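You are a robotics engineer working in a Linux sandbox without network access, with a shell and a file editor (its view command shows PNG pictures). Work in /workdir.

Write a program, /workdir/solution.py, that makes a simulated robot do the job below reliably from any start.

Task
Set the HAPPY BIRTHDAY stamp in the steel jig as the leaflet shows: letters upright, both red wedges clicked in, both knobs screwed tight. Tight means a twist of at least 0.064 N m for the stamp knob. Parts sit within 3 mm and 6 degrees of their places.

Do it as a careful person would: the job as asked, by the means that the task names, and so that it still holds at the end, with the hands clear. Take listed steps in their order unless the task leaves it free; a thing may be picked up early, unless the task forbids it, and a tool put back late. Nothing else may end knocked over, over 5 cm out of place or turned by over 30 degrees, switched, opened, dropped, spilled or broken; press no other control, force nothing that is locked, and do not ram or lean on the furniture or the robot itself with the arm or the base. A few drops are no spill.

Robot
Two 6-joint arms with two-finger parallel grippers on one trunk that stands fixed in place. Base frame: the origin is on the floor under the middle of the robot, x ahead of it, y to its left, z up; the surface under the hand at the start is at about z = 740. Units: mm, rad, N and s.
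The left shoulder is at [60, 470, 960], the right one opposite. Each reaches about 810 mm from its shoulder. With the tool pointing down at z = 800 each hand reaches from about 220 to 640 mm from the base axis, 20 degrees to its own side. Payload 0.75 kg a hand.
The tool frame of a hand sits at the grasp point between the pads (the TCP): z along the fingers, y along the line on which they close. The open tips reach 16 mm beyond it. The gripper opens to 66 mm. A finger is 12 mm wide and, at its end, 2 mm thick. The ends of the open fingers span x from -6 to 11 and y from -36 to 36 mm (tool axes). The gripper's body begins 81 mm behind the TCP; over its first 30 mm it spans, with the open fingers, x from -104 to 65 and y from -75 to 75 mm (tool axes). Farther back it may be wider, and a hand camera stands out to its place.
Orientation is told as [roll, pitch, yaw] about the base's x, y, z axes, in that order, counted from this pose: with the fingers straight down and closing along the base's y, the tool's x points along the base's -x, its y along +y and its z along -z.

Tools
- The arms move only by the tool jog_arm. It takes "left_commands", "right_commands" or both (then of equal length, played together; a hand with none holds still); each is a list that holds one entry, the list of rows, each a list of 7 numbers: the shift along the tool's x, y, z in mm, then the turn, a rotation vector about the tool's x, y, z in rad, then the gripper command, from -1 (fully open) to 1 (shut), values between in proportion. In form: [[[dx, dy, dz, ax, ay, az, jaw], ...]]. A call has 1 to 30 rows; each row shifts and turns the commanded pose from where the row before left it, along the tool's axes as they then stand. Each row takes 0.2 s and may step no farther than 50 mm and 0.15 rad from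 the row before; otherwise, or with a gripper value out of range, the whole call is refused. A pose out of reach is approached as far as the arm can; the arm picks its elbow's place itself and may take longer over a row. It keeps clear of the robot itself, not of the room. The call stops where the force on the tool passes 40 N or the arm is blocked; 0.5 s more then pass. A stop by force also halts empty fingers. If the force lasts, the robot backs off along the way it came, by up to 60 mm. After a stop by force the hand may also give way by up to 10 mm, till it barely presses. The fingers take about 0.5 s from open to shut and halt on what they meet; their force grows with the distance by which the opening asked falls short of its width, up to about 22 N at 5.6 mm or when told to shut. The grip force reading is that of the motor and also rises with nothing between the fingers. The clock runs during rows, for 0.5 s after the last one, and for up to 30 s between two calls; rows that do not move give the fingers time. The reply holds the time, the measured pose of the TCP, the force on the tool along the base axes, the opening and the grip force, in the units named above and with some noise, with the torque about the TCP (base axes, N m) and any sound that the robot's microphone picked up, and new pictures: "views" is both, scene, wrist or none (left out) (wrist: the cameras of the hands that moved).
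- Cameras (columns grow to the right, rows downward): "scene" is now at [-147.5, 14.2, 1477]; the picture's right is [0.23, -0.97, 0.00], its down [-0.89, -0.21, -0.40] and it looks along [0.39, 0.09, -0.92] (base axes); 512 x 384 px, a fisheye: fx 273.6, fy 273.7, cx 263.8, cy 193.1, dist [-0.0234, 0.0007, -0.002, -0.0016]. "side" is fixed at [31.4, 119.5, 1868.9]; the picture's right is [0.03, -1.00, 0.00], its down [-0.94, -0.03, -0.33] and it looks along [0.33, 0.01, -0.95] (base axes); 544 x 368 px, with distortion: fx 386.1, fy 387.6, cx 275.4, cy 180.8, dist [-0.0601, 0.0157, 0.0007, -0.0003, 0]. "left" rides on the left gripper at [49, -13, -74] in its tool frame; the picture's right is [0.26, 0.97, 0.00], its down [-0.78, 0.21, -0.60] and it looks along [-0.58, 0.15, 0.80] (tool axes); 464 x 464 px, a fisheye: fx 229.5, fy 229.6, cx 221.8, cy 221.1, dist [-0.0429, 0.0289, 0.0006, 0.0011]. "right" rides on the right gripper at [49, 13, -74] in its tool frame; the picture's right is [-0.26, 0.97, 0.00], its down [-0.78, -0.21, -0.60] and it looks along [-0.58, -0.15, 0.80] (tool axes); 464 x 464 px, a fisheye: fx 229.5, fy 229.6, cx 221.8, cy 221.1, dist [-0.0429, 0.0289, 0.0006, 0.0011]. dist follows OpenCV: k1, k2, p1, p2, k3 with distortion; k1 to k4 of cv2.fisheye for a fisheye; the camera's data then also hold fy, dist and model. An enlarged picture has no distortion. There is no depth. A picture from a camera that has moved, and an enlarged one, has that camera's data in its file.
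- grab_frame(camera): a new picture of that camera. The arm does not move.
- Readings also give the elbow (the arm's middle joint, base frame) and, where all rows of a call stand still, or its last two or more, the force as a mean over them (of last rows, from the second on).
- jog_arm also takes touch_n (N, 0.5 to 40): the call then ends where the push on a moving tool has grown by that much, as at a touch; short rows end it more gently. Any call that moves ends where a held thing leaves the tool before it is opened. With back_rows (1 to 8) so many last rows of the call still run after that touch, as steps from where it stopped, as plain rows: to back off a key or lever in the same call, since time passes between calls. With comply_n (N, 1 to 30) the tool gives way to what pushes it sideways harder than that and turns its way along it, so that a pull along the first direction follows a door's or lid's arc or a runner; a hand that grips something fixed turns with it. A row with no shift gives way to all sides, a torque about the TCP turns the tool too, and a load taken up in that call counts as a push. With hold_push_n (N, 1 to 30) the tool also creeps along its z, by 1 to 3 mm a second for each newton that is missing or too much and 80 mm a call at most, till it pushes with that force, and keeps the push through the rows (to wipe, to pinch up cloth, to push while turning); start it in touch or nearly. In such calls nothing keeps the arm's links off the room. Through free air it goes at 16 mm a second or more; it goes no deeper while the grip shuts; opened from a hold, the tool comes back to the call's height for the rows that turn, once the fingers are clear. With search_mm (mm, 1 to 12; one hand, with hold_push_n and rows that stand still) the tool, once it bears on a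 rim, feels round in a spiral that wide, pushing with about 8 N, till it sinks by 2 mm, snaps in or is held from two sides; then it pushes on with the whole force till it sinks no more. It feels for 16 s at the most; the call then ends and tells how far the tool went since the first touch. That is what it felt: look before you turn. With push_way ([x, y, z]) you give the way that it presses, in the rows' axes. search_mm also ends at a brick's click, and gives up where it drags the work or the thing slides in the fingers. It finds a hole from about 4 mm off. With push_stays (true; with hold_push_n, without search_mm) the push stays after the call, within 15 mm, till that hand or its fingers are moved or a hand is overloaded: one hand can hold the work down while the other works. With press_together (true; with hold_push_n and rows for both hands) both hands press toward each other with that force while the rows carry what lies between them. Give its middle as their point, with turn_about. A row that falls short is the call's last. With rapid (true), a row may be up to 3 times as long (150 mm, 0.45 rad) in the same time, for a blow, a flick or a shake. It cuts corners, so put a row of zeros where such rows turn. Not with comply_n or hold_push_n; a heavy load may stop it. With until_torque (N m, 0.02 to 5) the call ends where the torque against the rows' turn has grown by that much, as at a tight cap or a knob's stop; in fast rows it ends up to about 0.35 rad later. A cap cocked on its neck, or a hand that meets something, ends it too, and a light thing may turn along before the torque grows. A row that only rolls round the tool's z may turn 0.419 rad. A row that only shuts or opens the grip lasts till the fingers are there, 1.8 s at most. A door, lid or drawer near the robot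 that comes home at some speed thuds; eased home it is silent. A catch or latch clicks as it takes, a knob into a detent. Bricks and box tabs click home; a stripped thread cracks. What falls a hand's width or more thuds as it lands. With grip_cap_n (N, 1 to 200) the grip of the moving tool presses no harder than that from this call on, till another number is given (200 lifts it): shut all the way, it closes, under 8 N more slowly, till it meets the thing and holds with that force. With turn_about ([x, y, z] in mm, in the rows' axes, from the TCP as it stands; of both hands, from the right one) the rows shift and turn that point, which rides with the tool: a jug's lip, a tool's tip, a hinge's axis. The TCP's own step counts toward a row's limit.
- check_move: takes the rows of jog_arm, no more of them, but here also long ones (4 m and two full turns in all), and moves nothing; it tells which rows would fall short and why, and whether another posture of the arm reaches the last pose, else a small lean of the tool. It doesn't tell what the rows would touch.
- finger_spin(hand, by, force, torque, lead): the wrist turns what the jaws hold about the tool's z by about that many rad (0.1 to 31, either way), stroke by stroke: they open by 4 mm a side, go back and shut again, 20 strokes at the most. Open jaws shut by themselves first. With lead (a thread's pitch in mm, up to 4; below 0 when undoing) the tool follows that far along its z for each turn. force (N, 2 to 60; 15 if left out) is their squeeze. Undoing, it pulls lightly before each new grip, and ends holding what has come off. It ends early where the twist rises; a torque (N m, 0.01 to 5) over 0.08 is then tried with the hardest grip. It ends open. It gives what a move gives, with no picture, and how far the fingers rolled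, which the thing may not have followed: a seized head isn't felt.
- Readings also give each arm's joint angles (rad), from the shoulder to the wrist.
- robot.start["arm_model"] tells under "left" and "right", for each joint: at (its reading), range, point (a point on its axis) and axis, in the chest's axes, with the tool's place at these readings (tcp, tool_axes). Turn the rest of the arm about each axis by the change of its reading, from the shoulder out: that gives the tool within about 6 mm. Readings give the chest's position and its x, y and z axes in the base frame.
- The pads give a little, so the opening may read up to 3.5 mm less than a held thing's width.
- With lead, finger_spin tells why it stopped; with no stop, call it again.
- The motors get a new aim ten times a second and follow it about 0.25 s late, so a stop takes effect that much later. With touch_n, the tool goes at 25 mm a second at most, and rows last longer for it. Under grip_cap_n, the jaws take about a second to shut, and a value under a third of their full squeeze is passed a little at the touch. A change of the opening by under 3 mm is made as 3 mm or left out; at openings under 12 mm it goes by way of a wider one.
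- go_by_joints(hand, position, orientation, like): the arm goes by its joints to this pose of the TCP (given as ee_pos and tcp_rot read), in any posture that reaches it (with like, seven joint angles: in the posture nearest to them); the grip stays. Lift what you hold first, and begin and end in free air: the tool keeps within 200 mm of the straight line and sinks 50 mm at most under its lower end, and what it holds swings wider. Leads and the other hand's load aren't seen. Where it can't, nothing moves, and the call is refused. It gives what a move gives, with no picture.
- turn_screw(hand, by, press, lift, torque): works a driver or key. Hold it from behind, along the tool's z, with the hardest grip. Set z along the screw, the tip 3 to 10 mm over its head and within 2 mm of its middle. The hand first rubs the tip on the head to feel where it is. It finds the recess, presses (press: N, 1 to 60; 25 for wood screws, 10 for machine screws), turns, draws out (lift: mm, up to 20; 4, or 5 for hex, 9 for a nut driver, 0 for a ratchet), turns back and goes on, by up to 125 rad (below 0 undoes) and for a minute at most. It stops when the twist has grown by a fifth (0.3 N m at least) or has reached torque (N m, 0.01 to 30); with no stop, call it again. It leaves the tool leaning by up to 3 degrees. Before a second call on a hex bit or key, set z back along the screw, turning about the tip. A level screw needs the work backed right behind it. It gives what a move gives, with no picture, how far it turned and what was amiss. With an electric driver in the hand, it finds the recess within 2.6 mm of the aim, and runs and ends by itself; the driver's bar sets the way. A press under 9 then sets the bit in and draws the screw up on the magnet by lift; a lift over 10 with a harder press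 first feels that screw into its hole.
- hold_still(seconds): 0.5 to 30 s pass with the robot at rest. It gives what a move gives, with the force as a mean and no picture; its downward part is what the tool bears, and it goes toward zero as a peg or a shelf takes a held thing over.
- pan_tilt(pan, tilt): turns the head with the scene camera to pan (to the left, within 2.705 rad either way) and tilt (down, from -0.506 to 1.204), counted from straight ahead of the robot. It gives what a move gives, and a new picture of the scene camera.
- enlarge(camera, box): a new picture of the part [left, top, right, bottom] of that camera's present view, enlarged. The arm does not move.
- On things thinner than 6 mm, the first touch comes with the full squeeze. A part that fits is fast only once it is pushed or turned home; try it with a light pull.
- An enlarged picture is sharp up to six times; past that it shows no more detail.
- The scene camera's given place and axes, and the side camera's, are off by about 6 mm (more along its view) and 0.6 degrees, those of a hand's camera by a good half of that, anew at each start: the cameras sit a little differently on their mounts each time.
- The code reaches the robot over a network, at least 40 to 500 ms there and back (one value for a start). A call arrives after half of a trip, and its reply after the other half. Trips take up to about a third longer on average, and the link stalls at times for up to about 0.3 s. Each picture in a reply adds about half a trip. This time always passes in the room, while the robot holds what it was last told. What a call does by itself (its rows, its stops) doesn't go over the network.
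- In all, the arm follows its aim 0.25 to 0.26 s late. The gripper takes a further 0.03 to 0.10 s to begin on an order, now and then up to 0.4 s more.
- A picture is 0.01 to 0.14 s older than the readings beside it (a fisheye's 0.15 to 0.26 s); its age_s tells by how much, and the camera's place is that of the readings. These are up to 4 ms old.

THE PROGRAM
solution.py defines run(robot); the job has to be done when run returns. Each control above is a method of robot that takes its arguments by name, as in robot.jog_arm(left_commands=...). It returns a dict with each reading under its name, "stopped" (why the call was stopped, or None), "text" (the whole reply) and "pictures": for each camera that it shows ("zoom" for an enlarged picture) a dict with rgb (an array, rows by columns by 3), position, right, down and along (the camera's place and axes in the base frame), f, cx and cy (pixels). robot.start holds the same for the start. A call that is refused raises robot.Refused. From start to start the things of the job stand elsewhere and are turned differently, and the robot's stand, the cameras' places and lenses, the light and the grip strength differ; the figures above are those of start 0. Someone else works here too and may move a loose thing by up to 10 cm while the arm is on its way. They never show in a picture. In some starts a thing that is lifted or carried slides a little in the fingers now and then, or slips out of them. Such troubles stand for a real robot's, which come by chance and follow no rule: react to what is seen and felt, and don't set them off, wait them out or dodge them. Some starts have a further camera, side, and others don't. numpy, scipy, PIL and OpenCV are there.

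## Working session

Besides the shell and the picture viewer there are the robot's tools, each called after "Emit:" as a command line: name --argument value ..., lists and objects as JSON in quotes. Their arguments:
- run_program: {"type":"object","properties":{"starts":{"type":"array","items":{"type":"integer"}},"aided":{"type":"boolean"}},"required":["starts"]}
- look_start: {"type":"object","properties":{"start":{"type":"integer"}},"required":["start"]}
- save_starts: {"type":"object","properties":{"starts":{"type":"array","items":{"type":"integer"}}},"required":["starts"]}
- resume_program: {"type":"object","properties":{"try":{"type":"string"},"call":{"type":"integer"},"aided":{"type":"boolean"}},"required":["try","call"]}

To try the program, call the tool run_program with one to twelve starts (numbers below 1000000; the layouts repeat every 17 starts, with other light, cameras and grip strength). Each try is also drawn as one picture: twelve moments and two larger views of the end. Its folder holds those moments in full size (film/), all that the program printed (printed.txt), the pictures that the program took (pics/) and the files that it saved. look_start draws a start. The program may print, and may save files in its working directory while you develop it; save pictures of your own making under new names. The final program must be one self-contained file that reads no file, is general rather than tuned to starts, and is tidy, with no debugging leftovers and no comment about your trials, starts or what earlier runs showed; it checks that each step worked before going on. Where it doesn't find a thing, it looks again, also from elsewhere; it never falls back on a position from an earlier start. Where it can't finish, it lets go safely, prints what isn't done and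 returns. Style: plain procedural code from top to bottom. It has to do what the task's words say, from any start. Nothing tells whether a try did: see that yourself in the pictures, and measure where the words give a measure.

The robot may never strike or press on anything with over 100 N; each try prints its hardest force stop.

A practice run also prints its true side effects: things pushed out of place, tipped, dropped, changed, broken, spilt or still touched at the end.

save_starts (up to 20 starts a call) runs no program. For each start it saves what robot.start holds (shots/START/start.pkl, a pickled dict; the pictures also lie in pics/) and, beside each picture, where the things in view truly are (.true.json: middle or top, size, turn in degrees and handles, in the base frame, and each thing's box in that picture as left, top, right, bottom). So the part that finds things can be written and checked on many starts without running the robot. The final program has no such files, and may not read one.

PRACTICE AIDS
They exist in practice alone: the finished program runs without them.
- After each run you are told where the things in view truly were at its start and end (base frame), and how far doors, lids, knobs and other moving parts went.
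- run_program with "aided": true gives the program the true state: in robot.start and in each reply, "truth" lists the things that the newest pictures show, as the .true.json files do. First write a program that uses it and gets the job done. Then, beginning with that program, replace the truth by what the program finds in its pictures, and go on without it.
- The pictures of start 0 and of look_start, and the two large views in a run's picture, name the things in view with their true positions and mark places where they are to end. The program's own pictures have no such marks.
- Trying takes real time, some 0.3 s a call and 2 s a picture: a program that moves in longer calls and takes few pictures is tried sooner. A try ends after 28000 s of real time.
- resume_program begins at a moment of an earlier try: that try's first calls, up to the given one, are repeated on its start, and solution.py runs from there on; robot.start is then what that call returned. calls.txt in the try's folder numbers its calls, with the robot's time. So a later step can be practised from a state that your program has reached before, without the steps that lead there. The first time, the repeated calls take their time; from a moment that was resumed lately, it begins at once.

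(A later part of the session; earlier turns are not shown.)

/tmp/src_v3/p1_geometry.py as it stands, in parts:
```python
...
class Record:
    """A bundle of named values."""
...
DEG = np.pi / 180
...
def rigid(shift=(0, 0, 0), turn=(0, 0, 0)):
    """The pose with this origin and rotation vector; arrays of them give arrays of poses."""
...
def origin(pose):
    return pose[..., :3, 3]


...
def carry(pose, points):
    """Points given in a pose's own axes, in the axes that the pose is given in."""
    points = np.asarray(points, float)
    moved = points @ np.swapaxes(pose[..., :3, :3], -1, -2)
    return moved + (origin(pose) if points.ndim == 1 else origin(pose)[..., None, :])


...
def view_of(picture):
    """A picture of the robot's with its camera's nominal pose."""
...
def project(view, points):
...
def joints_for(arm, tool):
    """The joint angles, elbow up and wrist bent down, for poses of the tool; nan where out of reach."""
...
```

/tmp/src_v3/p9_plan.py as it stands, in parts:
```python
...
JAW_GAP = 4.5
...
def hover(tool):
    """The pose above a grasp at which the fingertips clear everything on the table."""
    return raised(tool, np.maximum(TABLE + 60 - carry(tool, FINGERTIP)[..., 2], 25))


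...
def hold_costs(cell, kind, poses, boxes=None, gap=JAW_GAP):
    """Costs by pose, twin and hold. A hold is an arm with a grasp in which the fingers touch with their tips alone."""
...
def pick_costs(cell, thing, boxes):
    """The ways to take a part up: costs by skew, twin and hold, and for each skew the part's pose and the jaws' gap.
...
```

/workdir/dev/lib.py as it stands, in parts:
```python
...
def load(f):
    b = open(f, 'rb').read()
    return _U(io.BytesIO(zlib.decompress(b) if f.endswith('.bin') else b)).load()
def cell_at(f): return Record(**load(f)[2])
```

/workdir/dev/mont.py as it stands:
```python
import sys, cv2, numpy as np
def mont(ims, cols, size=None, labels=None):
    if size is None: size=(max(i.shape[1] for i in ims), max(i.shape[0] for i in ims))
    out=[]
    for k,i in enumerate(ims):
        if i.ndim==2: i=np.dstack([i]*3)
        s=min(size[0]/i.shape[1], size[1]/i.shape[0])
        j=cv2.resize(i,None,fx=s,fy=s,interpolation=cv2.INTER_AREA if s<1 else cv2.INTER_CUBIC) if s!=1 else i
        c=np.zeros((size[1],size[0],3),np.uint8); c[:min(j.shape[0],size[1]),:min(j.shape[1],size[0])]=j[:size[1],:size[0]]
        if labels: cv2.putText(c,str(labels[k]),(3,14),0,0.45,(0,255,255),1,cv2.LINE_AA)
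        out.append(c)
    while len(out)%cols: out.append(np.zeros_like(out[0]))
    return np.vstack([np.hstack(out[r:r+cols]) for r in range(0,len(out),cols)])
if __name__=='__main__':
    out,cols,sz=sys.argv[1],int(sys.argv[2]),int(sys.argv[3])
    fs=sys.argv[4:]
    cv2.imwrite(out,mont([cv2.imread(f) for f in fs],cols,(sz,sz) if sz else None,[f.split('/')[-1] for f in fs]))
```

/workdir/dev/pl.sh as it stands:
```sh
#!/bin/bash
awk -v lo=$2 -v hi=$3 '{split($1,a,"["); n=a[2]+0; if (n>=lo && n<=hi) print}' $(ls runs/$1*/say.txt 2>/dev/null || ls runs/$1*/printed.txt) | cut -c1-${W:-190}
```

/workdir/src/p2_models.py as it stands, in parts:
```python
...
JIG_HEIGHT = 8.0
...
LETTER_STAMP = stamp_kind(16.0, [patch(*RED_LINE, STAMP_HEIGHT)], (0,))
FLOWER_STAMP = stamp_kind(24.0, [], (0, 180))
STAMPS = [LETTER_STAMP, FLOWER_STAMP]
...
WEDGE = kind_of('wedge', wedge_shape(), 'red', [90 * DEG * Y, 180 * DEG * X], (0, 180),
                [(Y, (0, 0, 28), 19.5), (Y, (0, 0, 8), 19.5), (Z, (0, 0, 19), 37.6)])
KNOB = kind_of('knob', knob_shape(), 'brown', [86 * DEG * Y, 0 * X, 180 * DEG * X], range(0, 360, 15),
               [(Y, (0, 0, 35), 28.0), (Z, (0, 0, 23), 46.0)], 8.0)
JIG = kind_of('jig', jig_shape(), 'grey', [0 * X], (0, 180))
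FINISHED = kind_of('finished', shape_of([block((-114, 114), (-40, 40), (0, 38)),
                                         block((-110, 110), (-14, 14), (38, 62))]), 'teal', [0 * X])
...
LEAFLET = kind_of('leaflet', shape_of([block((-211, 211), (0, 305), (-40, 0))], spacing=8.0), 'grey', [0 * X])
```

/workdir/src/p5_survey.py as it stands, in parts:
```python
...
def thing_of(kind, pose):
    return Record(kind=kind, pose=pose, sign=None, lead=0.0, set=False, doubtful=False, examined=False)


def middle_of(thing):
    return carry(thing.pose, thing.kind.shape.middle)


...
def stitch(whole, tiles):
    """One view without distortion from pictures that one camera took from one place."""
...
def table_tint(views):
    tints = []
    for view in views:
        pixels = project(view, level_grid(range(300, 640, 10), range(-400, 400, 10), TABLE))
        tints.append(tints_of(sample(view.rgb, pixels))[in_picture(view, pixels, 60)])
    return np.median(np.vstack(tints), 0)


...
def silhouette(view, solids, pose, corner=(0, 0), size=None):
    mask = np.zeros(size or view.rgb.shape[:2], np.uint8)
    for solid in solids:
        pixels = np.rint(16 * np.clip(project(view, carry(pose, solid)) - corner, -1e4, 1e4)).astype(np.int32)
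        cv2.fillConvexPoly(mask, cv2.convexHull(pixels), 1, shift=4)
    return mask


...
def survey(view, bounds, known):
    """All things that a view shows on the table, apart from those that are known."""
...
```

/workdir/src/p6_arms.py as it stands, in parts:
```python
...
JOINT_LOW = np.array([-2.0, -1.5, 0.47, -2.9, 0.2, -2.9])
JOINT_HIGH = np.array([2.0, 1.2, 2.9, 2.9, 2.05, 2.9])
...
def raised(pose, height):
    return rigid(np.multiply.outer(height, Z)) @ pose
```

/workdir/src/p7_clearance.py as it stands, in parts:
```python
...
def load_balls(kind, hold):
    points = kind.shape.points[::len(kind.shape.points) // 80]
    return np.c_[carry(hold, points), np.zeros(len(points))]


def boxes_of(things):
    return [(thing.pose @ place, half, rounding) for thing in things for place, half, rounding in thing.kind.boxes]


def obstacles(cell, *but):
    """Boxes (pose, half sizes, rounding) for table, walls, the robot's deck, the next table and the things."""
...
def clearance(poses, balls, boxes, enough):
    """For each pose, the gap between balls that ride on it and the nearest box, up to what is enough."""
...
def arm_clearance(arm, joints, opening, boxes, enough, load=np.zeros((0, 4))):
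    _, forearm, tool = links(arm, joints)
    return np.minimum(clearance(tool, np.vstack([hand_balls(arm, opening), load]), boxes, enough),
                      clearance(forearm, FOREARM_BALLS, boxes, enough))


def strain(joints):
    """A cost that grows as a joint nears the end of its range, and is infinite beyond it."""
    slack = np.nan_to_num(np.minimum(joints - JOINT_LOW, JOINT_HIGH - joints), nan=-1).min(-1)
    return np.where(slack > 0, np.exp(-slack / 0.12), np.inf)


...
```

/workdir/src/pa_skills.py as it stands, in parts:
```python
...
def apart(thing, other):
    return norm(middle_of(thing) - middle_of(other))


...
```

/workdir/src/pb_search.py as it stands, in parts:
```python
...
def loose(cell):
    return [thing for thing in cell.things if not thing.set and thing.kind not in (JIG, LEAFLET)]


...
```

View /workdir/runs/032_start149/v0883_204_survey.jpg

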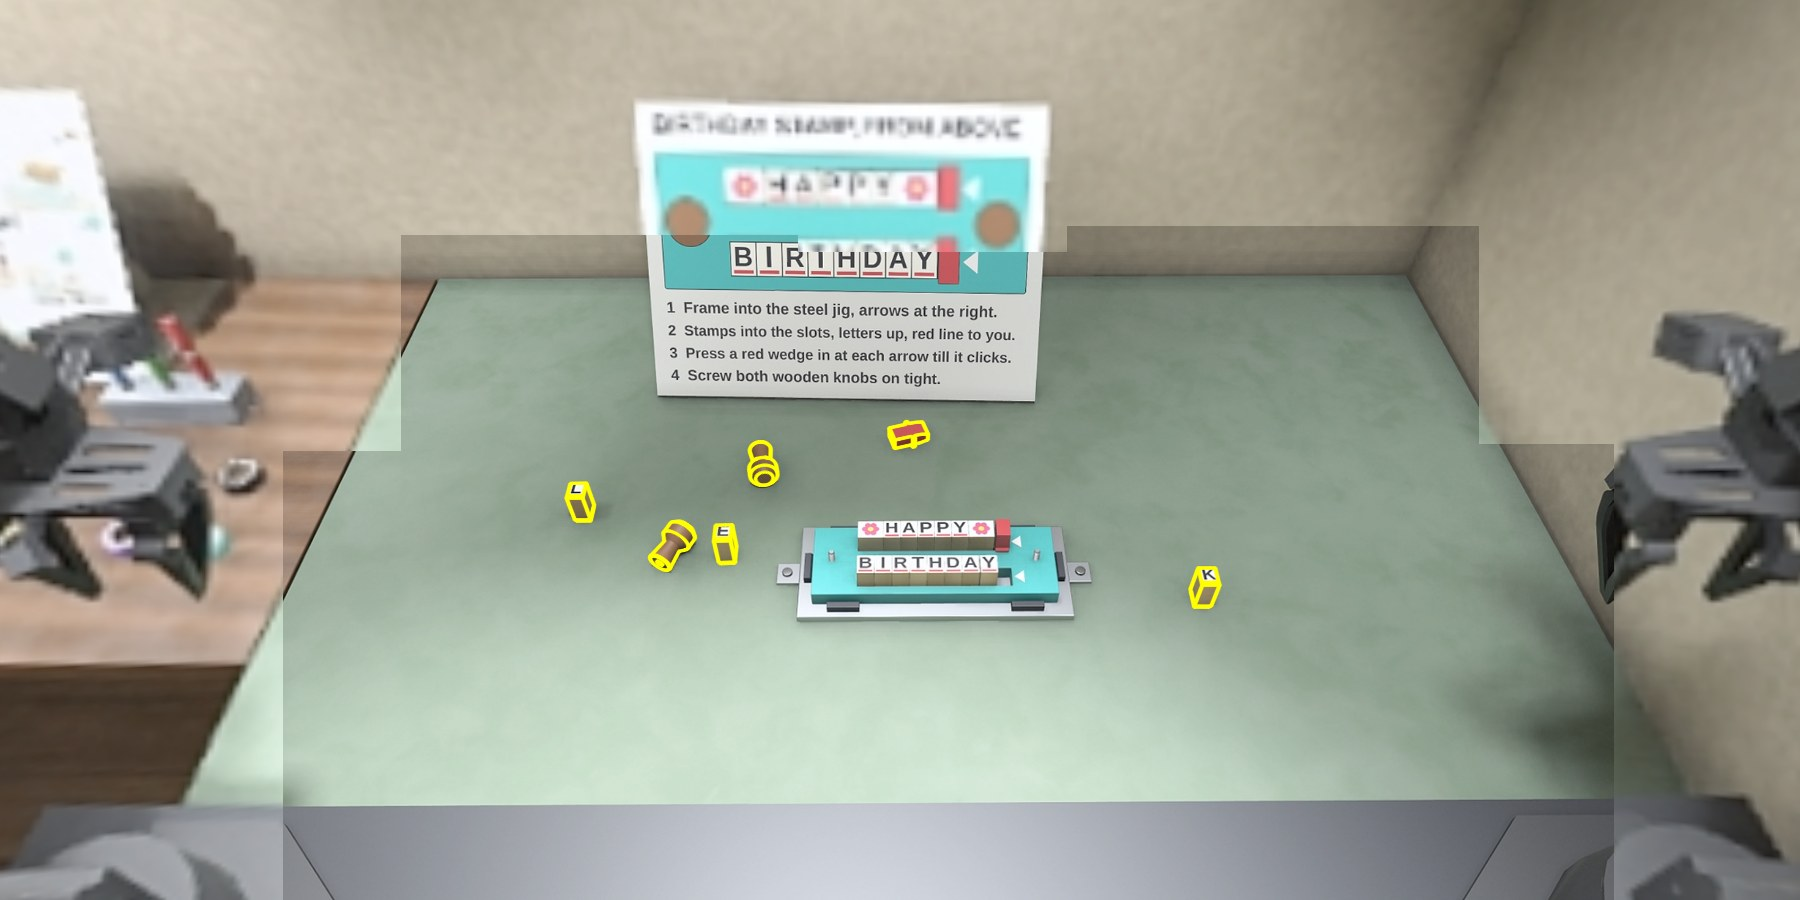

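```bash
cd /workdir && cat > dev/t_reach.py <<'E'
exec(open('/workdir/dev/lib.py').read())
import os
def cases(n=6):
    out=[]; rng=np.random.default_rng(5)
    seen=set()
    for run in sorted(glob.glob('/workdir/runs/03[2]_start*')+glob.glob('/workdir/runs/029_start*')):
        lay=int(run.split('start')[1])%17
        f=glob.glob(run+'/ck*_03.bin')
        if lay in seen or not f or lay==151%17 and '032' in run: continue
        seen.add(lay)
        cell=cell_at(f[0])
        for k,t in enumerate(cell.things):
            if t.kind in (WEDGE,KNOB,FLOWER_STAMP) or (t.kind is LETTER_STAMP and rng.random()<0.2):
                for _ in range(n):
                    a=rng.uniform(0,2*np.pi); d=rng.uniform(50,100); yaw=rng.uniform(-0.5,0.5)
                    m=middle_of(t); pose=rigid(m+d*np.array([np.cos(a),np.sin(a),0]),yaw*Z)@rigid(-m)@t.pose
                    out.append((f[0],k,pose))
    return out
def setup(case):
    f,k,pose=case
    cell=cell_at(f); t=cell.things[k]; t.pose=pose
    fixed=[o for o in cell.things if o.kind in (JIG,LEAFLET) or o.sign in cell.homes]
    if clearance(t.pose[None],load_balls(t.kind,np.eye(4)),boxes_of([o for o in fixed if o is not t]),5)[0]<2: return None
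    (_,right),(back,left)=cell.bounds
    m=middle_of(t)
    if m[0]<215 or m[1]<right+25 or m[1]>left-25 or t.sign in cell.homes: return None
    boxes=obstacles(cell,*[o for o in loose(cell) if o.sign not in cell.homes])
    fin=thing_of(FINISHED, raised(cell.jig.pose, JIG_HEIGHT))
    boxes+=boxes_of([fin])[:1 if t.kind is not KNOB else 2]
    return cell,t,boxes
if __name__=='__main__':
    cs=cases(); print(len(cs)); res=[]; t0=time.time()
    for c in cs:
        s=setup(c)
        if not s: continue
        cell,t,boxes=s
        p=pick_costs(cell,t,boxes)[0].min()
        res.append((c,t.kind.name+(t.sign or ''),middle_of(t),p))
        if not np.isfinite(p): print(os.path.basename(os.path.dirname(c[0])),t.kind.name,t.sign,middle_of(t).round(),'head %.0f'%(np.arctan2(*t.pose[1::-1,2 if t.kind in (WEDGE,KNOB) else 0])/DEG),origin(cell.jig.pose).round(),flush=True)
    pickle.dump(res,open('/workdir/dev/reach.pkl','wb'))
    print(len(res),sum(not np.isfinite(r[3]) for r in res),time.time()-t0)
E
timeout 560 python3 dev/t_reach.py
```

```text
1008
029_start135 stamp * [573. -17. 758.] head -57 [500. -82. 740.]
029_start135 stamp R [719.  99. 758.] head -120 [500. -82. 740.]
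029_start136 knob None [777. 272. 754.] head 73 [452. -34. 740.]
029_start143 stamp D [678.  16. 758.] head 129 [502. -34. 740.]
032_start145 wedge None [ 579. -126.  747.] head 16 [499. -33. 740.]
032_start145 stamp * [679. -13. 758.] head 78 [499. -33. 740.]
032_start145 stamp * [712.  83. 758.] head 92 [499. -33. 740.]
032_start146 knob None [756. 172. 754.] head -36 [450. -32. 740.]
032_start146 knob None [790. 195. 754.] head -25 [450. -32. 740.]
032_start147 stamp * [569.   9. 758.] head -105 [498. -86. 740.]
032_start147 stamp * [661.  24. 758.] head -71 [498. -86. 740.]
032_start147 stamp D [669.   9. 758.] head -161 [498. -86. 740.]
032_start148 stamp * [680.  13. 758.] head -175 [454. -39. 740.]
032_start149 wedge None [521.  50. 747.] head 99 [450. -29. 740.]
786 14 27.819779872894287
```

```bash
cd /workdir && cat > dev/t_reach2.py <<'E'
__name__='x'
exec(open('/workdir/dev/t_reach.py').read())
import itertools
rng=np.random.default_rng(1)
bad=[]
for c in cases(16):
    s=setup(c)
    if s and middle_of(s[1])[0]>500 and not np.isfinite(pick_costs(*s)[0].min()): bad.append(s)
cell=cell_at('/workdir/runs/032_start149/ck0895_22.bin'); t=[t for t in loose(cell) if t.kind is WEDGE][0]
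bad.append((cell,t,obstacles(cell,t)))
print(len(bad))
def pc(cell,thing,boxes,skews):
    best=np.inf
    for skew in np.array(skews)*DEG:
        pose, gap = rigid(middle_of(thing), skew * Z) @ rigid(-middle_of(thing)) @ thing.pose, JAW_GAP + 12 * abs(skew)
        best=min(best,(hold_costs(cell, thing.kind, pose[None], boxes, gap)[0] + 9 * abs(skew)).min())
    return best
L0,H0=JOINT_LOW.copy(),JOINT_HIGH.copy()
S0=[0,-10,10,-20,20,-28,28]; S1=sorted(range(-32,33,4),key=abs); S2=sorted(range(-40,41,4),key=abs)
rows=[]
for s in bad:
    row=[]
    for skews,el,w in ((S1,.47,2.9),(S2,.47,2.9),(S0,.35,2.9),(S0,.47,3.0),(S1,.35,3.0),(S2,.35,3.0),(S2,.25,3.0)):
        JOINT_LOW[:]=L0; JOINT_HIGH[:]=H0; JOINT_LOW[2]=el; JOINT_LOW[[3,5]]=-w; JOINT_HIGH[[3,5]]=w
        row.append(pc(*s,skews))
    rows.append(row)
    print(s[1].kind.name,s[1].sign,middle_of(s[1]).round(),origin(s[0].jig.pose)[:2].round(),np.round(row,1))
print(np.isfinite(rows).sum(0))
E
timeout 560 python3 dev/t_reach2.py
```

```text
32
stamp T [785. 254. 758.] [452. -38.] [inf inf inf inf inf inf inf]
stamp T [752. 207. 758.] [452. -38.] [inf inf inf inf inf inf inf]
stamp * [664.   6. 758.] [500. -82.] [inf inf inf inf inf inf inf]
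knob None [774. 229. 754.] [452. -34.] [inf inf inf inf inf inf inf]
knob None [753. 210. 754.] [452. -34.] [inf inf inf inf inf inf inf]
knob None [694. 169. 754.] [452. -34.] [8.7 8.7 inf inf 8.7 8.7 8.7]
knob None [667.  -5. 753.] [453. -32.] [inf inf inf inf inf inf inf]
knob None [686.  35. 753.] [453. -32.] [inf inf inf inf inf inf inf]
stamp P [801. 194. 758.] [453. -32.] [inf inf inf inf inf inf inf]
stamp P [775. 195. 758.] [453. -32.] [inf inf inf inf inf inf inf]
stamp P [790. 204. 758.] [453. -32.] [inf inf inf inf inf inf inf]
stamp A [674. -20. 758.] [502. -34.] [inf inf inf inf inf inf inf]
stamp A [665.   4. 758.] [502. -34.] [inf inf inf inf inf inf inf]
stamp A [696.  -1. 758.] [502. -34.] [inf inf inf inf inf inf inf]
wedge None [702. -78. 747.] [499. -33.] [inf inf inf inf inf inf inf]
wedge None [695. -75. 747.] [499. -33.] [inf inf inf inf inf inf inf]
wedge None [581. -91. 747.] [499. -33.] [inf inf inf inf inf inf inf]
stamp * [570. -13. 758.] [499. -33.] [inf inf inf inf inf inf inf]
stamp * [704.  13. 758.] [499. -33.] [inf inf inf inf inf inf inf]
stamp * [674. -39. 758.] [499. -33.] [inf 8.2 inf inf inf 8.2 8.2]
stamp * [697. -23. 758.] [499. -33.] [inf inf inf inf inf inf inf]
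knob None [793. 204. 754.] [450. -32.] [inf inf inf inf inf inf inf]
knob None [791. 252. 754.] [450. -32.] [inf inf inf inf inf inf inf]
knob None [766. 221. 754.] [450. -32.] [inf inf inf inf inf inf inf]
knob None [778. 171. 754.] [450. -32.] [inf inf inf inf inf inf inf]
knob None [749. 144. 754.] [450. -32.] [inf inf inf inf inf inf inf]
knob None [760. 162. 754.] [450. -32.] [inf inf inf inf inf inf inf]
knob None [765. 221. 754.] [450. -32.] [inf inf inf inf inf inf inf]
stamp * [673.  -4. 758.] [454. -39.] [inf inf inf inf inf inf inf]
stamp * [662.  -8. 758.] [454. -39.] [inf inf inf inf inf inf inf]
wedge None [669. -15. 747.] [450. -29.] [inf inf inf inf inf inf inf]
wedge None [634.  -5. 748.] [450. -29.] [inf inf inf inf inf inf inf]
[1 2 0 0 1 2 2]
```

```bash
cd /workdir && cat > dev/t_reach3.py <<'E'
exec(open('/workdir/dev/lib.py').read())
cell=cell_at('/workdir/runs/032_start149/ck0895_22.bin'); t=[t for t in loose(cell) if t.kind is WEDGE][0]
boxes=obstacles(cell,t); kind=t.kind
print(t.pose, middle_of(t))
JOINT_LOW[2]=0.3; JOINT_LOW[[3,5]]=-3; JOINT_HIGH[[3,5]]=3
for arm in cell.arms:
  for skew in range(-40,41,8):
    pose=rigid(middle_of(t), skew*DEG * Z) @ rigid(-middle_of(t)) @ t.pose
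    tools=(pose@kind.twins)[:,None]@kind.grasps; widths=np.tile(kind.widths,2); tools=tools.reshape(-1,4,4)
    j=joints_for(arm,tools); ok=np.isfinite(strain(j))&(tools[:,2,2]<-0.3)
    for k in np.flatnonzero(ok):
        ab=joints_for(arm,hover(tools[k][None]))
        g=arm_clearance(arm,j[k][None],widths[k]+2*(JAW_GAP+12*abs(skew)*DEG),boxes,15)[0]
        g2=arm_clearance(arm,ab,66,boxes,20)[0] if np.isfinite(ab).all() else np.nan
        if g>-8: print(arm.name,skew,widths[k],'lean %.0f'%(np.arccos(-tools[k,2,2])/DEG),j[k],ab[0],'%.1f %.1f'%(g,g2))
E
python3 dev/t_reach3.py
```

```text
[[ -0.    -0.95  -0.31 639.58]
 [ -0.    -0.31   0.95 -23.53]
 [ -1.     0.     0.   748.39]
 [  0.     0.     0.     1.  ]] [633.59  -5.29 748.39]
```

```bash
cd /workdir && sed -i 's/if g>-8: print/print/' dev/t_reach3.py && sed -i 's/range(-40,41,8)/range(-40,41,10)/' dev/t_reach3.py && python3 dev/t_reach3.py | head -60; python3 - <<'E'
exec(open('/workdir/dev/lib.py').read())
cell=cell_at('/workdir/runs/032_start149/ck0895_22.bin')
for t in cell.things:
    if not t.set: print(t.kind.name,t.sign,middle_of(t).round(), t.doubtful)
print(cell.bounds, [a.shoulder for a in cell.arms])
E
```

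```text
[[ -0.    -0.95  -0.31 639.58]
 [ -0.    -0.31   0.95 -23.53]
 [ -1.     0.     0.   748.39]
 [  0.     0.     0.     1.  ]] [633.59  -5.29 748.39]
left 30 19.5 lean 50 [-0.68  1.19  0.83 -0.16  0.25 -2.96] [-0.68  1.08  0.88 -0.13  0.31 -2.99] -5.6 20.0
left 30 19.5 lean 65 [-0.68  1.19  1.02 -2.91  0.21 -0.2 ] [-0.68  1.06  1.1  -2.84  0.16 -0.28] -41.6 3.3
left 30 19.5 lean 50 [-0.68  1.19  0.83 -0.16  0.25 -2.96] [-0.68  1.08  0.88 -0.13  0.31 -2.99] -5.6 20.0
left 30 19.5 lean 65 [-0.68  1.19  1.02 -2.91  0.21 -0.2 ] [-0.68  1.06  1.1  -2.84  0.16 -0.28] -41.6 3.3
left 40 19.5 lean 65 [-0.74  1.2   0.99  2.36  0.24 -2.46] [-0.74  1.07  1.06  2.18  0.21 -2.27] -13.5 20.0
left 40 19.5 lean 65 [-0.74  1.2   0.99  2.36  0.24 -2.46] [-0.74  1.07  1.06  2.18  0.21 -2.27] -13.5 20.0
leaflet None [792.  65. 862.] False
jig None [450. -29. 748.] False
wedge None [634.  -5. 748.] True
knob None [476. 223. 753.] False
knob None [584. 147. 753.] False
stamp K [ 422. -279.  758.] False
stamp L [526. 322. 758.] False
stamp E [472. 171. 758.] False
(array([ 218., -638.]), array([922., 586.])) [array([ 60.72, 471.09, 960.95]), array([  59.83, -471.03,  961.54])]
```

```bash
cd /workdir && W=200 dev/pl.sh 032_start151 66 400 | grep -vE "glide|settle" | head -70; ls runs/032_start151/ | grep -E "^e|survey|^ck" | tr '\n' ' '
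```

```text
[72 205s] adjust 4 44 (array([-0.53,  0.09,  0.18,  1.55, -0.02,  0.82]), array([ 0.67,  4.58, -5.47]), array([0.22, 0.06, 0.01])) (array([ 0.15, -0.17,  0.42, -0.43,  0.58, -1.19]), array([-1.89,  0.
[75 228s] STEP 2 fetch_hemmed_in
[82 228s] survey {'leaflet': 1, 'jig': 1, 'frame': 1, 'wedge': 2, 'knob': 2} **AABDEHHIKLPPRTYY []
[82 228s] PLAN knob None [546. -63.] ('right', 'tilt 20', np.float64(46.0), 4.5, True, array([285., -22.]), 4.4)
[85 253s]   fit r knob share 0.05 [-2.05  3.33  0.06] [-0.   -0.   -2.72] z 11.9 w 66.0
[85 253s] TROUBLE the knob is not as it was seen 
[94 266s] survey {'leaflet': 0, 'jig': 0, 'frame': 1, 'wedge': 2, 'knob': 2} **AABDEHHIKLPPRYY []
[97 288s] survey {'leaflet': 0, 'jig': 0, 'frame': 0, 'wedge': 0, 'knob': 0} ?_ [('stamp', None, array([ 490., -136.,  752.]))]
[101 298s]   POSE stamp share 0.36 [ 477.25 -140.13  748.55] was [ 490.09 -136.41  751.92] axes z [-0.64 -0.58  0.51] cpu 35
[103 333s] survey {'leaflet': 0, 'jig': 0, 'frame': 0, 'wedge': 0, 'knob': 0}  []
[105 336s] survey {'leaflet': 0, 'jig': 0, 'frame': 0, 'wedge': 0, 'knob': 0}  []
[107 341s] survey {'leaflet': 0, 'jig': 0, 'frame': 0, 'wedge': 0, 'knob': 0}  []
[110 350s] survey {'leaflet': 0, 'jig': 0, 'frame': 0, 'wedge': 0, 'knob': 0}  []
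[112 353s] survey {'leaflet': 0, 'jig': 0, 'frame': 0, 'wedge': 0, 'knob': 0}  []
[115 362s] survey {'leaflet': 0, 'jig': 0, 'frame': 0, 'wedge': 0, 'knob': 0}  []
[119 381s] survey {'leaflet': 0, 'jig': 0, 'frame': 0, 'wedge': 0, 'knob': 0}  []
[121 388s] survey {'leaflet': 0, 'jig': 0, 'frame': 0, 'wedge': 0, 'knob': 0} ?? [('stamp', None, array([ 616., -124.,  758.])), ('stamp', None, array([620., -95., 758.]))]
[131 439s]   POSE stamp share 0.45 [ 598.17 -103.61  766.22] was [ 615.62 -124.05  757.99] axes z [-0.15 -0.97 -0.2 ] cpu 42
[141 517s]   POSE stamp share 0.41 [610.5  -95.16 748.79] was [620.22 -95.   757.99] axes z [-0.99 -0.1  -0.04] cpu 46
[147 570s] survey {'leaflet': 0, 'jig': 0, 'frame': 0, 'wedge': 0, 'knob': 0}  []
[149 575s] survey {'leaflet': 0, 'jig': 0, 'frame': 0, 'wedge': 0, 'knob': 0}  []
[155 597s]   POSE stamp share 0.54 [386.25  64.27 741.91] was [375.88  64.44 758.03] axes z [-0.9   0.43  0.  ] cpu 40
[161 652s]   READ None 0.00 [-0.9  -0.43 -0.  ]
[161 652s] PLAN stamp None [369.  70.] None
[161 652s]   MAKE ROOM stamp None
[161 652s] TROUBLE the stamp cannot be reached 
[170 666s] survey {'leaflet': 0, 'jig': 0, 'frame': 1, 'wedge': 2, 'knob': 2} **AABDEHHIKLPPRYY []
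[175 693s]   POSE stamp share 1.00 [415.12  54.84 727.21] was [386.25  64.27 741.91] axes z [-0.16 -0.79 -0.59] cpu 10
[179 717s]   READ None 0.00 [-0.16 -0.79 -0.59]
[179 717s] PLAN stamp None [422.  42.] None
[179 717s]   MAKE ROOM stamp None
[179 717s] TROUBLE the stamp cannot be reached 
[187 723s] survey {'leaflet': 0, 'jig': 0, 'frame': 1, 'wedge': 2, 'knob': 2} **AABDEHHIKLPPRYY []
[193 752s]   POSE stamp share 0.97 [405.45  59.81 731.29] was [415.12  54.84 727.21] axes z [ 0.84 -0.52 -0.17] cpu 19
[198 786s]   READ None 0.00 [ 0.84 -0.52 -0.17]
[198 786s] PLAN stamp None [406.  78.] None
[198 786s]   MAKE ROOM stamp None
[198 786s] TROUBLE the stamp cannot be reached 
[206 791s] survey {'leaflet': 0, 'jig': 0, 'frame': 1, 'wedge': 2, 'knob': 2} **AABDEHHIKLPPRYY []
[212 822s]   POSE stamp share 0.00 [429.45  56.81 716.29] was [405.45  59.81 731.29] axes z [ 0.84 -0.52 -0.17] cpu 1
[218 850s] survey {'leaflet': 0, 'jig': 0, 'frame': 0, 'wedge': 0, 'knob': 0} ?_ [('stamp', None, array([ 501., -139.,  750.]))]
[223 868s]   POSE stamp share 0.43 [ 499.25 -142.39  750.58] was [ 500.73 -139.05  749.96] axes z [ 0.43  0.9  -0.02] cpu 49
[225 902s] survey {'leaflet': 0, 'jig': 0, 'frame': 0, 'wedge': 0, 'knob': 0}  []
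[227 905s] survey {'leaflet': 0, 'jig': 0, 'frame': 0, 'wedge': 0, 'knob': 0}  []
[229 911s] survey {'leaflet': 0, 'jig': 0, 'frame': 0, 'wedge': 0, 'knob': 0}  []
[232 919s] survey {'leaflet': 0, 'jig': 0, 'frame': 0, 'wedge': 0, 'knob': 0}  []
[234 922s] survey {'leaflet': 0, 'jig': 0, 'frame': 0, 'wedge': 0, 'knob': 0}  []
[237 932s] survey {'leaflet': 0, 'jig': 0, 'frame': 0, 'wedge': 0, 'knob': 0}  []
[241 950s] survey {'leaflet': 0, 'jig': 0, 'frame': 0, 'wedge': 0, 'knob': 0}  []
[243 957s] survey {'leaflet': 0, 'jig': 0, 'frame': 0, 'wedge': 0, 'knob': 0} ??_ [('stamp', None, array([ 624., -113.,  758.])), ('stamp', None, array([612., -89., 758.]))]
[248 973s]   POSE stamp share 0.41 [606.91 -96.18 748.69] was [ 623.52 -113.28  758.03] axes z [ 0.99  0.12 -0.06] cpu 42
[257 1042s]   POSE stamp share 0.47 [609.61 -94.88 752.16] was [611.56 -88.79 758.02] axes z [-0.99  0.14  0.03] cpu 43
[262 1089s] survey {'leaflet': 0, 'jig': 0, 'frame': 0, 'wedge': 0, 'knob': 0}  []
[264 1095s] survey {'leaflet': 0, 'jig': 0, 'frame': 0, 'wedge': 0, 'knob': 0}  []
[273 1135s]   POSE stamp share 0.57 [376.14  64.57 758.29] was [375.87  64.43 758.02] axes z [-0.    0.06  1.  ] cpu 44
[273 1135s]   READ H 0.09 [-0.    0.06  1.  ]
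[278 1179s]   POSE stamp share 0.83 [545.55 350.7  759.29] was [544.88 350.36 758.02] axes z [-0.    0.01  1.  ] cpu 41
[278 1179s]   READ R 0.10 [-0.    0.01  1.  ]
[285 1231s]   POSE stamp share 0.86 [ 470.86 -254.49  759.05] was [ 469.84 -254.4   758.04] axes z [-0.    0.01  1.  ] cpu 45
[285 1231s]   READ H 0.06 [-0.    0.01  1.  ]
[291 1276s]   POSE stamp share 0.85 [333.17 254.9  758.49] was [332.5  253.35 758.05] axes z [-0.  0.  1.] cpu 44
[291 1276s]   READ I 0.15 [-0.  0.  1.]
[300 1351s]   POSE stamp share 0.64 [516.77   8.8  758.13] was [517.6    8.44 758.04] axes z [-0. -0.  1.] cpu 42
[300 1351s]   READ B 0.09 [-0. -0.  1.]
[307 1408s]   POSE stamp share 0.57 [475.03 165.48 759.97] was [473.51 166.79 758.04] axes z [-0. -0.  1.] cpu 43
[307 1408s]   READ E 0.12 [-0. -0.  1.]
[314 1468s]   POSE stamp share 0.89 [365.95 177.77 758.03] was [365.59 176.58 758.05] axes z [-0.01 -0.    1.  ] cpu 39
[314 1468s]   READ P 0.13 [-0.01 -0.    1.  ]
[318 1508s]   POSE stamp share 0.64 [322.73 342.07 755.87] was [321.08 341.51 758.  ] axes z [ 0.06 -0.02  1.  ] cpu 42
[318 1508s]   READ P 0.10 [ 0.06 -0.02  1.  ]
ck0000_01.bin ck0075_02.bin ck0490_03.bin ck0491_04.bin e0101.pkl e0131.pkl e0141.pkl e0155.pkl e0175.pkl e0193.pkl e0212.pkl e0223.pkl e0248.pkl e0257.pkl e0273.pkl e0278.pkl e0285.pkl e0291.pkl e0300.pkl e0307.pkl e0314.pkl e0318.pkl e0322.pkl e0328.pkl e0332.pkl e0340.pkl e0347.pkl e0354.pkl e0359.pkl e0366.pkl e0377.pkl e0396.pkl e0426.pkl e0434.pkl e0447.pkl e0471.pkl e0488.pkl v0010_001_survey.jpg v0082_002_survey.jpg v0094_004_survey.jpg v0097_005_survey.jpg v0103_008_survey.jpg v0105_009_survey.jpg v0107_010_survey.jpg v0110_011_survey.jpg v0112_012_survey.jpg v0115_013_survey.jpg v0119_014_survey.jpg v0121_015_survey.jpg v0147_020_survey.jpg v0149_021_survey.jpg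 v0170_024_survey.jpg v0187_027_survey.jpg v0206_030_survey.jpg v0218_033_survey.jpg v0225_036_survey.jpg v0227_037_survey.jpg v0229_038_survey.jpg v0232_039_survey.jpg v0234_040_survey.jpg v0237_041_survey.jpg v0241_042_survey.jpg v0243_043_survey.jpg v0262_048_survey.jpg v0264_049_survey.jpg v0386_084_survey.jpg v0389_085_survey.jpg v0399_088_survey.jpg v0401_089_survey.jpg v0403_090_survey.jpg v0406_091_survey.jpg v0408_092_survey.jpg v0411_093_survey.jpg v0415_094_survey.jpg v0417_095_survey.jpg v0440_100_survey.jpg v0442_101_survey.jpg v0455_104_survey.jpg v0458_105_survey.jpg v0461_106_survey.jpg v0463_107_survey.jpg v0465_108_survey.jpg v0482_111_survey.jpg 
```

```bash
cd /workdir && python3 - <<'E'
import cv2,glob
a=cv2.imread('runs/032_start151/v0094_004_survey.jpg'); b=cv2.imread('runs/032_start151/v0082_002_survey.jpg')
import numpy as np
cv2.imwrite('/tmp/a.png',np.vstack([cv2.resize(x[380:640,640:1240],None,fx=2,fy=2,interpolation=cv2.INTER_CUBIC) for x in (b,a)]))
E
ls runs/032_start151/pics | head -100 | tail -50 | tr '\n' ' '; python3 dev/mont.py /tmp/b.png 3 520 runs/032_start151/v0097_005_survey.jpg runs/032_start151/v0101_00[67]* runs/032_start151/v0121_015_survey.jpg runs/032_start151/v0155*
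```

```text
060_right.json 060_right.png 063_right.json 063_right.png 065_right.json 065_right.png 068_right.json 068_right.png 070_right.json 070_right.png 080_right.json 080_right.png 082_right.json 082_right.png 085_right.json 085_right.png 087_right.json 087_right.png 089_right.json 089_right.png 093_right.json 093_right.png 099_scene.json 099_scene.png 100_zoom.json 100_zoom.png 101_zoom.json 101_zoom.png 102_zoom.json 102_zoom.png 103_zoom.json 103_zoom.png 104_zoom.json 104_zoom.png 105_zoom.json 105_zoom.png 109_zoom.json 109_zoom.png 113_scene.json 113_scene.png 114_zoom.json 114_zoom.png 115_zoom.json 115_zoom.png 116_zoom.json 116_zoom.png 117_zoom.json 117_zoom.png 118_zoom.json 118_zoom.png 
```

View /tmp/a.png

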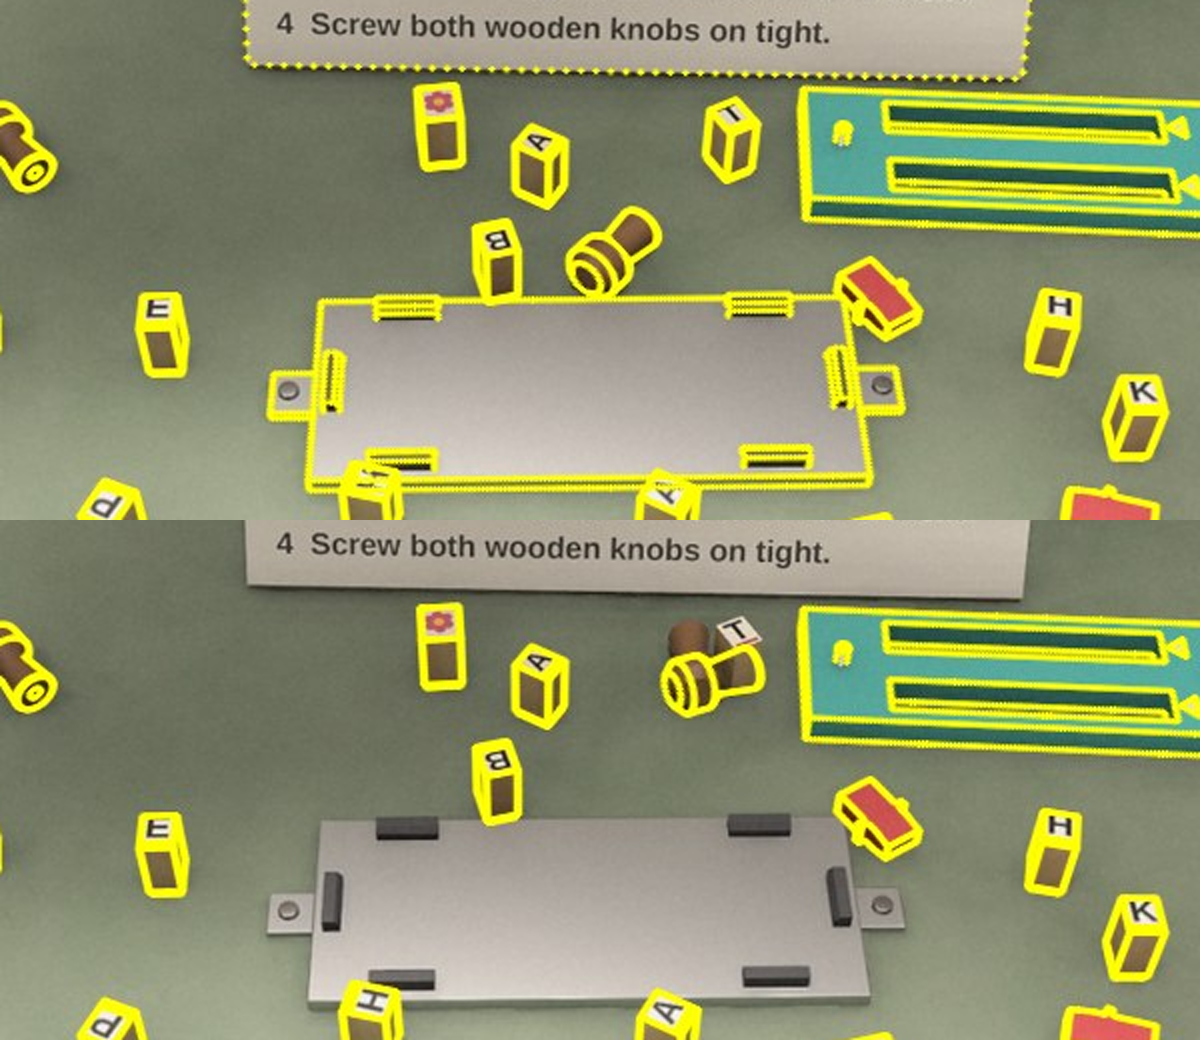

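View /tmp/b.png

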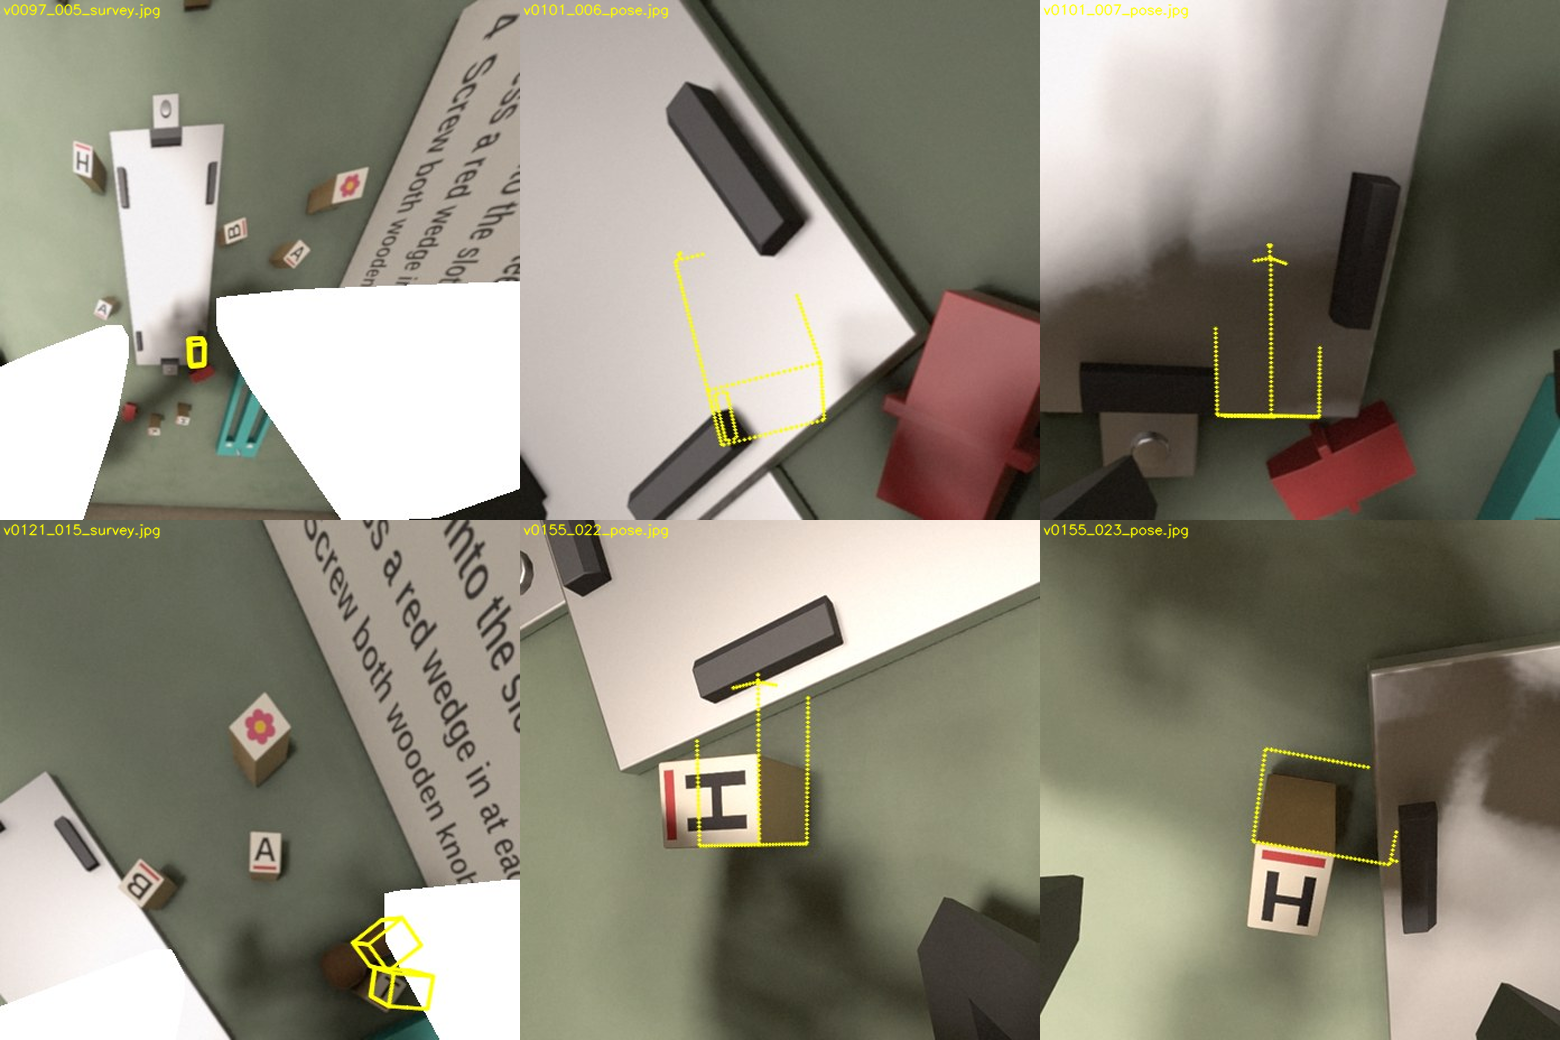

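```bash
cd /workdir && cat dev/t_survey.py; ls runs/*/e*.pkl | wc -l; ls runs/*/e*.pkl | sed 's#/e[0-9]*.pkl##' | uniq -c; cat runs/032_start151/pics/114_zoom.json; sed -n 85,100p runs/032_start151/calls.txt | cut -c1-150
```

```text
exec(open('dev/lib.py').read())
V=pickle.load(open('dev/views_cal.pkl','rb')); ims=[]; OUT={}
for s,(T,v) in V.items():
    if len(sys.argv)>1 and str(s) not in sys.argv[1:]: continue
    t0=time.time(); b,things=survey(v,[]); dt=time.time()-t0
    OUT[s]=(b,[(t.kind.name,t.sign,t.pose) for t in things])
    errs=[];bad=[]
    for t in T:
        if 'frame' in t['name']: c=[x for x in things if x.kind is FRAME]; sg=None
        else: c=[x for x in things if x.kind.name=='stamp']; sg='*' if 'flower' in t['name'] else t['name'].split()[1].upper()
        x=min(c,key=lambda x:norm(origin(x.pose)[:2]-t['centre'][:2])); e=norm(origin(x.pose)[:2]-t['centre'][:2])
        per=180 if sg=='*' else 360; a=(heading(x.pose)/DEG-t['yaw']+per/2)%per-per/2
        errs.append((e,abs(a)))
        if x.sign!=sg or e>2 or abs(a)>5 or not upright(x): bad.append(f"{sg}>{x.sign} {e:.1f} {a:.0f} {x.lead:.2f}")
    print(s,'%.1fs'%dt,*[' '.join(['%.2f/%.2f'%(t.score,t.share) for t in things if t.kind.name==k])+' |' for k in('frame','jig','wedge','knob')],[t.kind.name for t in things].count('stamp'),min(t.score for t in things if t.kind.name=='stamp').__round__(2),np.median(errs,0),bad,[origin(t.pose)[:2].round() for t in things if t.kind.name in ('jig','leaflet')])
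    ims.append(overlay(v,[(t.kind.shape,t.pose,(0,255,255)) for t in things],gamma=.8)[250:820,380:1500])
if len(sys.argv)==1: pickle.dump(OUT,open('dev/layouts.pkl','wb'))
cv2.imwrite('pics/a.png',mont(ims[:4],2))
56
      1 runs/023_start103
      1 runs/026_start105
      8 runs/026_start109
      1 runs/026_start110
      1 runs/027_start117
      1 runs/028_start121
      1 runs/029_start133
      6 runs/032_start149
      1 runs/032_start150
     33 runs/032_start151
      1 runs/032_start153
      1 runs/032_start155
{"position": [-126.0, -0.1, 1498.0], "right": [-0.001, -1.0, 0.0], "down": [-0.7636, 0.0008, -0.6456], "along": [0.6456, -0.0007, -0.7636], "f": 1038.0, "cx": 640.8, "cy": 74.4, "age_s": 0.211}85 253.4 s enlarge
86 260.2 s jog_arm
87 266.2 s jog_arm
88 266.3 s grab_frame
89 266.5 s enlarge
90 266.6 s enlarge
91 266.8 s enlarge
92 266.9 s enlarge
93 267.1 s enlarge
94 267.2 s enlarge
95 282.4 s jog_arm
96 287.6 s jog_arm
97 287.6 s enlarge
98 293.8 s jog_arm
99 293.9 s enlarge
100 297.6 s jog_arm
```

```bash
cd /workdir && cat > dev/heads.py <<'E'
import json, os
from PIL import Image
def pic_at(f):
    d=json.load(open(f[:-4]+'.json')); d['rgb']=np.array(Image.open(f).convert('RGB')); return view_of(d)
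def head_files(run):
    fs=sorted(glob.glob(run+'/pics/*.png'),key=lambda f:int(os.path.basename(f).split('_')[0]))
    return [fs[k:k+7] for k,f in enumerate(fs) if f.endswith('_scene.png') and len(fs)>=k+7 and all(g.endswith('_zoom.png') for g in fs[k+1:k+7])]
def head_from(files,cell):
    view=stitch(pic_at(files[0]),[pic_at(f) for f in files[1:]])
    view.pose=cell.head_error@view.pose; view.tint=table_tint([view]); return view
E
cat > dev/t_touch.py <<'E'
exec(open('/workdir/dev/lib.py').read()); exec(open('/workdir/dev/heads.py').read())
rng=np.random.default_rng(3); out=[]
for run in sorted(glob.glob('/workdir/runs/032_start*')+glob.glob('/workdir/runs/029_start13[6-9]')+glob.glob('/workdir/runs/029_start14[0-4]')):
    cell=cell_at(glob.glob(run+'/ck*_02.bin')[0]); view=head_from(head_files(run)[1],cell)
    things=survey(view,cell.bounds,[]); n=0
    small=[t for t in things if t.kind in (WEDGE,KNOB,*STAMPS)]
    for _ in range(3000):
        m=rng.choice([t for t in small if t.kind in (WEDGE,KNOB,FLOWER_STAMP)]); a=rng.uniform(0,6.28); d=rng.uniform(40,110)
        shift=rigid(d*np.array([np.cos(a),np.sin(a),0])); pose=shift@m.pose
        others=[t for t in things if t is not m]; balls=load_balls(m.kind,np.eye(4))
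        if not 1<clearance(pose[None],balls,boxes_of([t for t in small if t is not m]),20)[0]<8 or clearance(pose[None],balls,boxes_of(others),20)[0]<1: continue
        src=cv2.dilate(silhouette(view,m.kind.shape.solids,m.pose),np.ones((2,2),np.uint8))
        A=cv2.estimateAffine2D(project(view,carry(m.pose,m.kind.shape.corners)),project(view,carry(pose,m.kind.shape.corners)),ransacReprojThreshold=50)[0]
        rgb=cv2.inpaint(view.rgb,cv2.dilate(src,np.ones((7,7),np.uint8)),3,cv2.INPAINT_TELEA)
        mask=cv2.warpAffine(src.astype(np.float32),A,src.shape[::-1])
        eye=origin(view.pose); dist=norm((carry(pose,m.kind.shape.middle)-eye)[:2])
        for t in small:
            if t is not m and norm((middle_of(t)-eye)[:2])<dist: mask*=1-silhouette(view,t.kind.shape.solids,t.pose)
        rgb=(rgb*(1-mask[...,None])+cv2.warpAffine(view.rgb,A,src.shape[::-1])*mask[...,None]).astype(np.uint8)
        moved=Record(**{**vars(m),'pose':pose})
        near=[t for t in small if t is not m and apart(t,moved)<90]+[moved]
        known=[t for t in others if t not in near]
        key=lambda t:(t.kind.name,t.sign,t.pose)
        out.append((cv2.imencode('.png',rgb)[1],{k:v for k,v in vars(view).items() if k!='rgb'},cell.bounds,[key(t) for t in known],[key(t) for t in near]))
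        n+=1
        if n==6: break
    print(run,n,flush=True)
pickle.dump(out,open('/workdir/dev/touch.pkl','wb'))
E
timeout 570 python3 dev/t_touch.py | tail -30; ls -la dev/touch.pkl
```

```text
/workdir/runs/029_start136 6
/workdir/runs/029_start137 6
/workdir/runs/029_start138 6
/workdir/runs/029_start139 6
/workdir/runs/029_start140 6
/workdir/runs/029_start141 6
/workdir/runs/029_start142 6
/workdir/runs/029_start143 6
/workdir/runs/029_start144 6
/workdir/runs/032_start145 6
/workdir/runs/032_start146 6
/workdir/runs/032_start147 6
/workdir/runs/032_start148 6
/workdir/runs/032_start149 6
/workdir/runs/032_start150 6
/workdir/runs/032_start151 6
/workdir/runs/032_start152 6
/workdir/runs/032_start153 6
/workdir/runs/032_start154 6
/workdir/runs/032_start155 6
/workdir/runs/032_start156 6
-rw-r--r-- 1 agent agent 201618431 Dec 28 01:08 dev/touch.pkl
```

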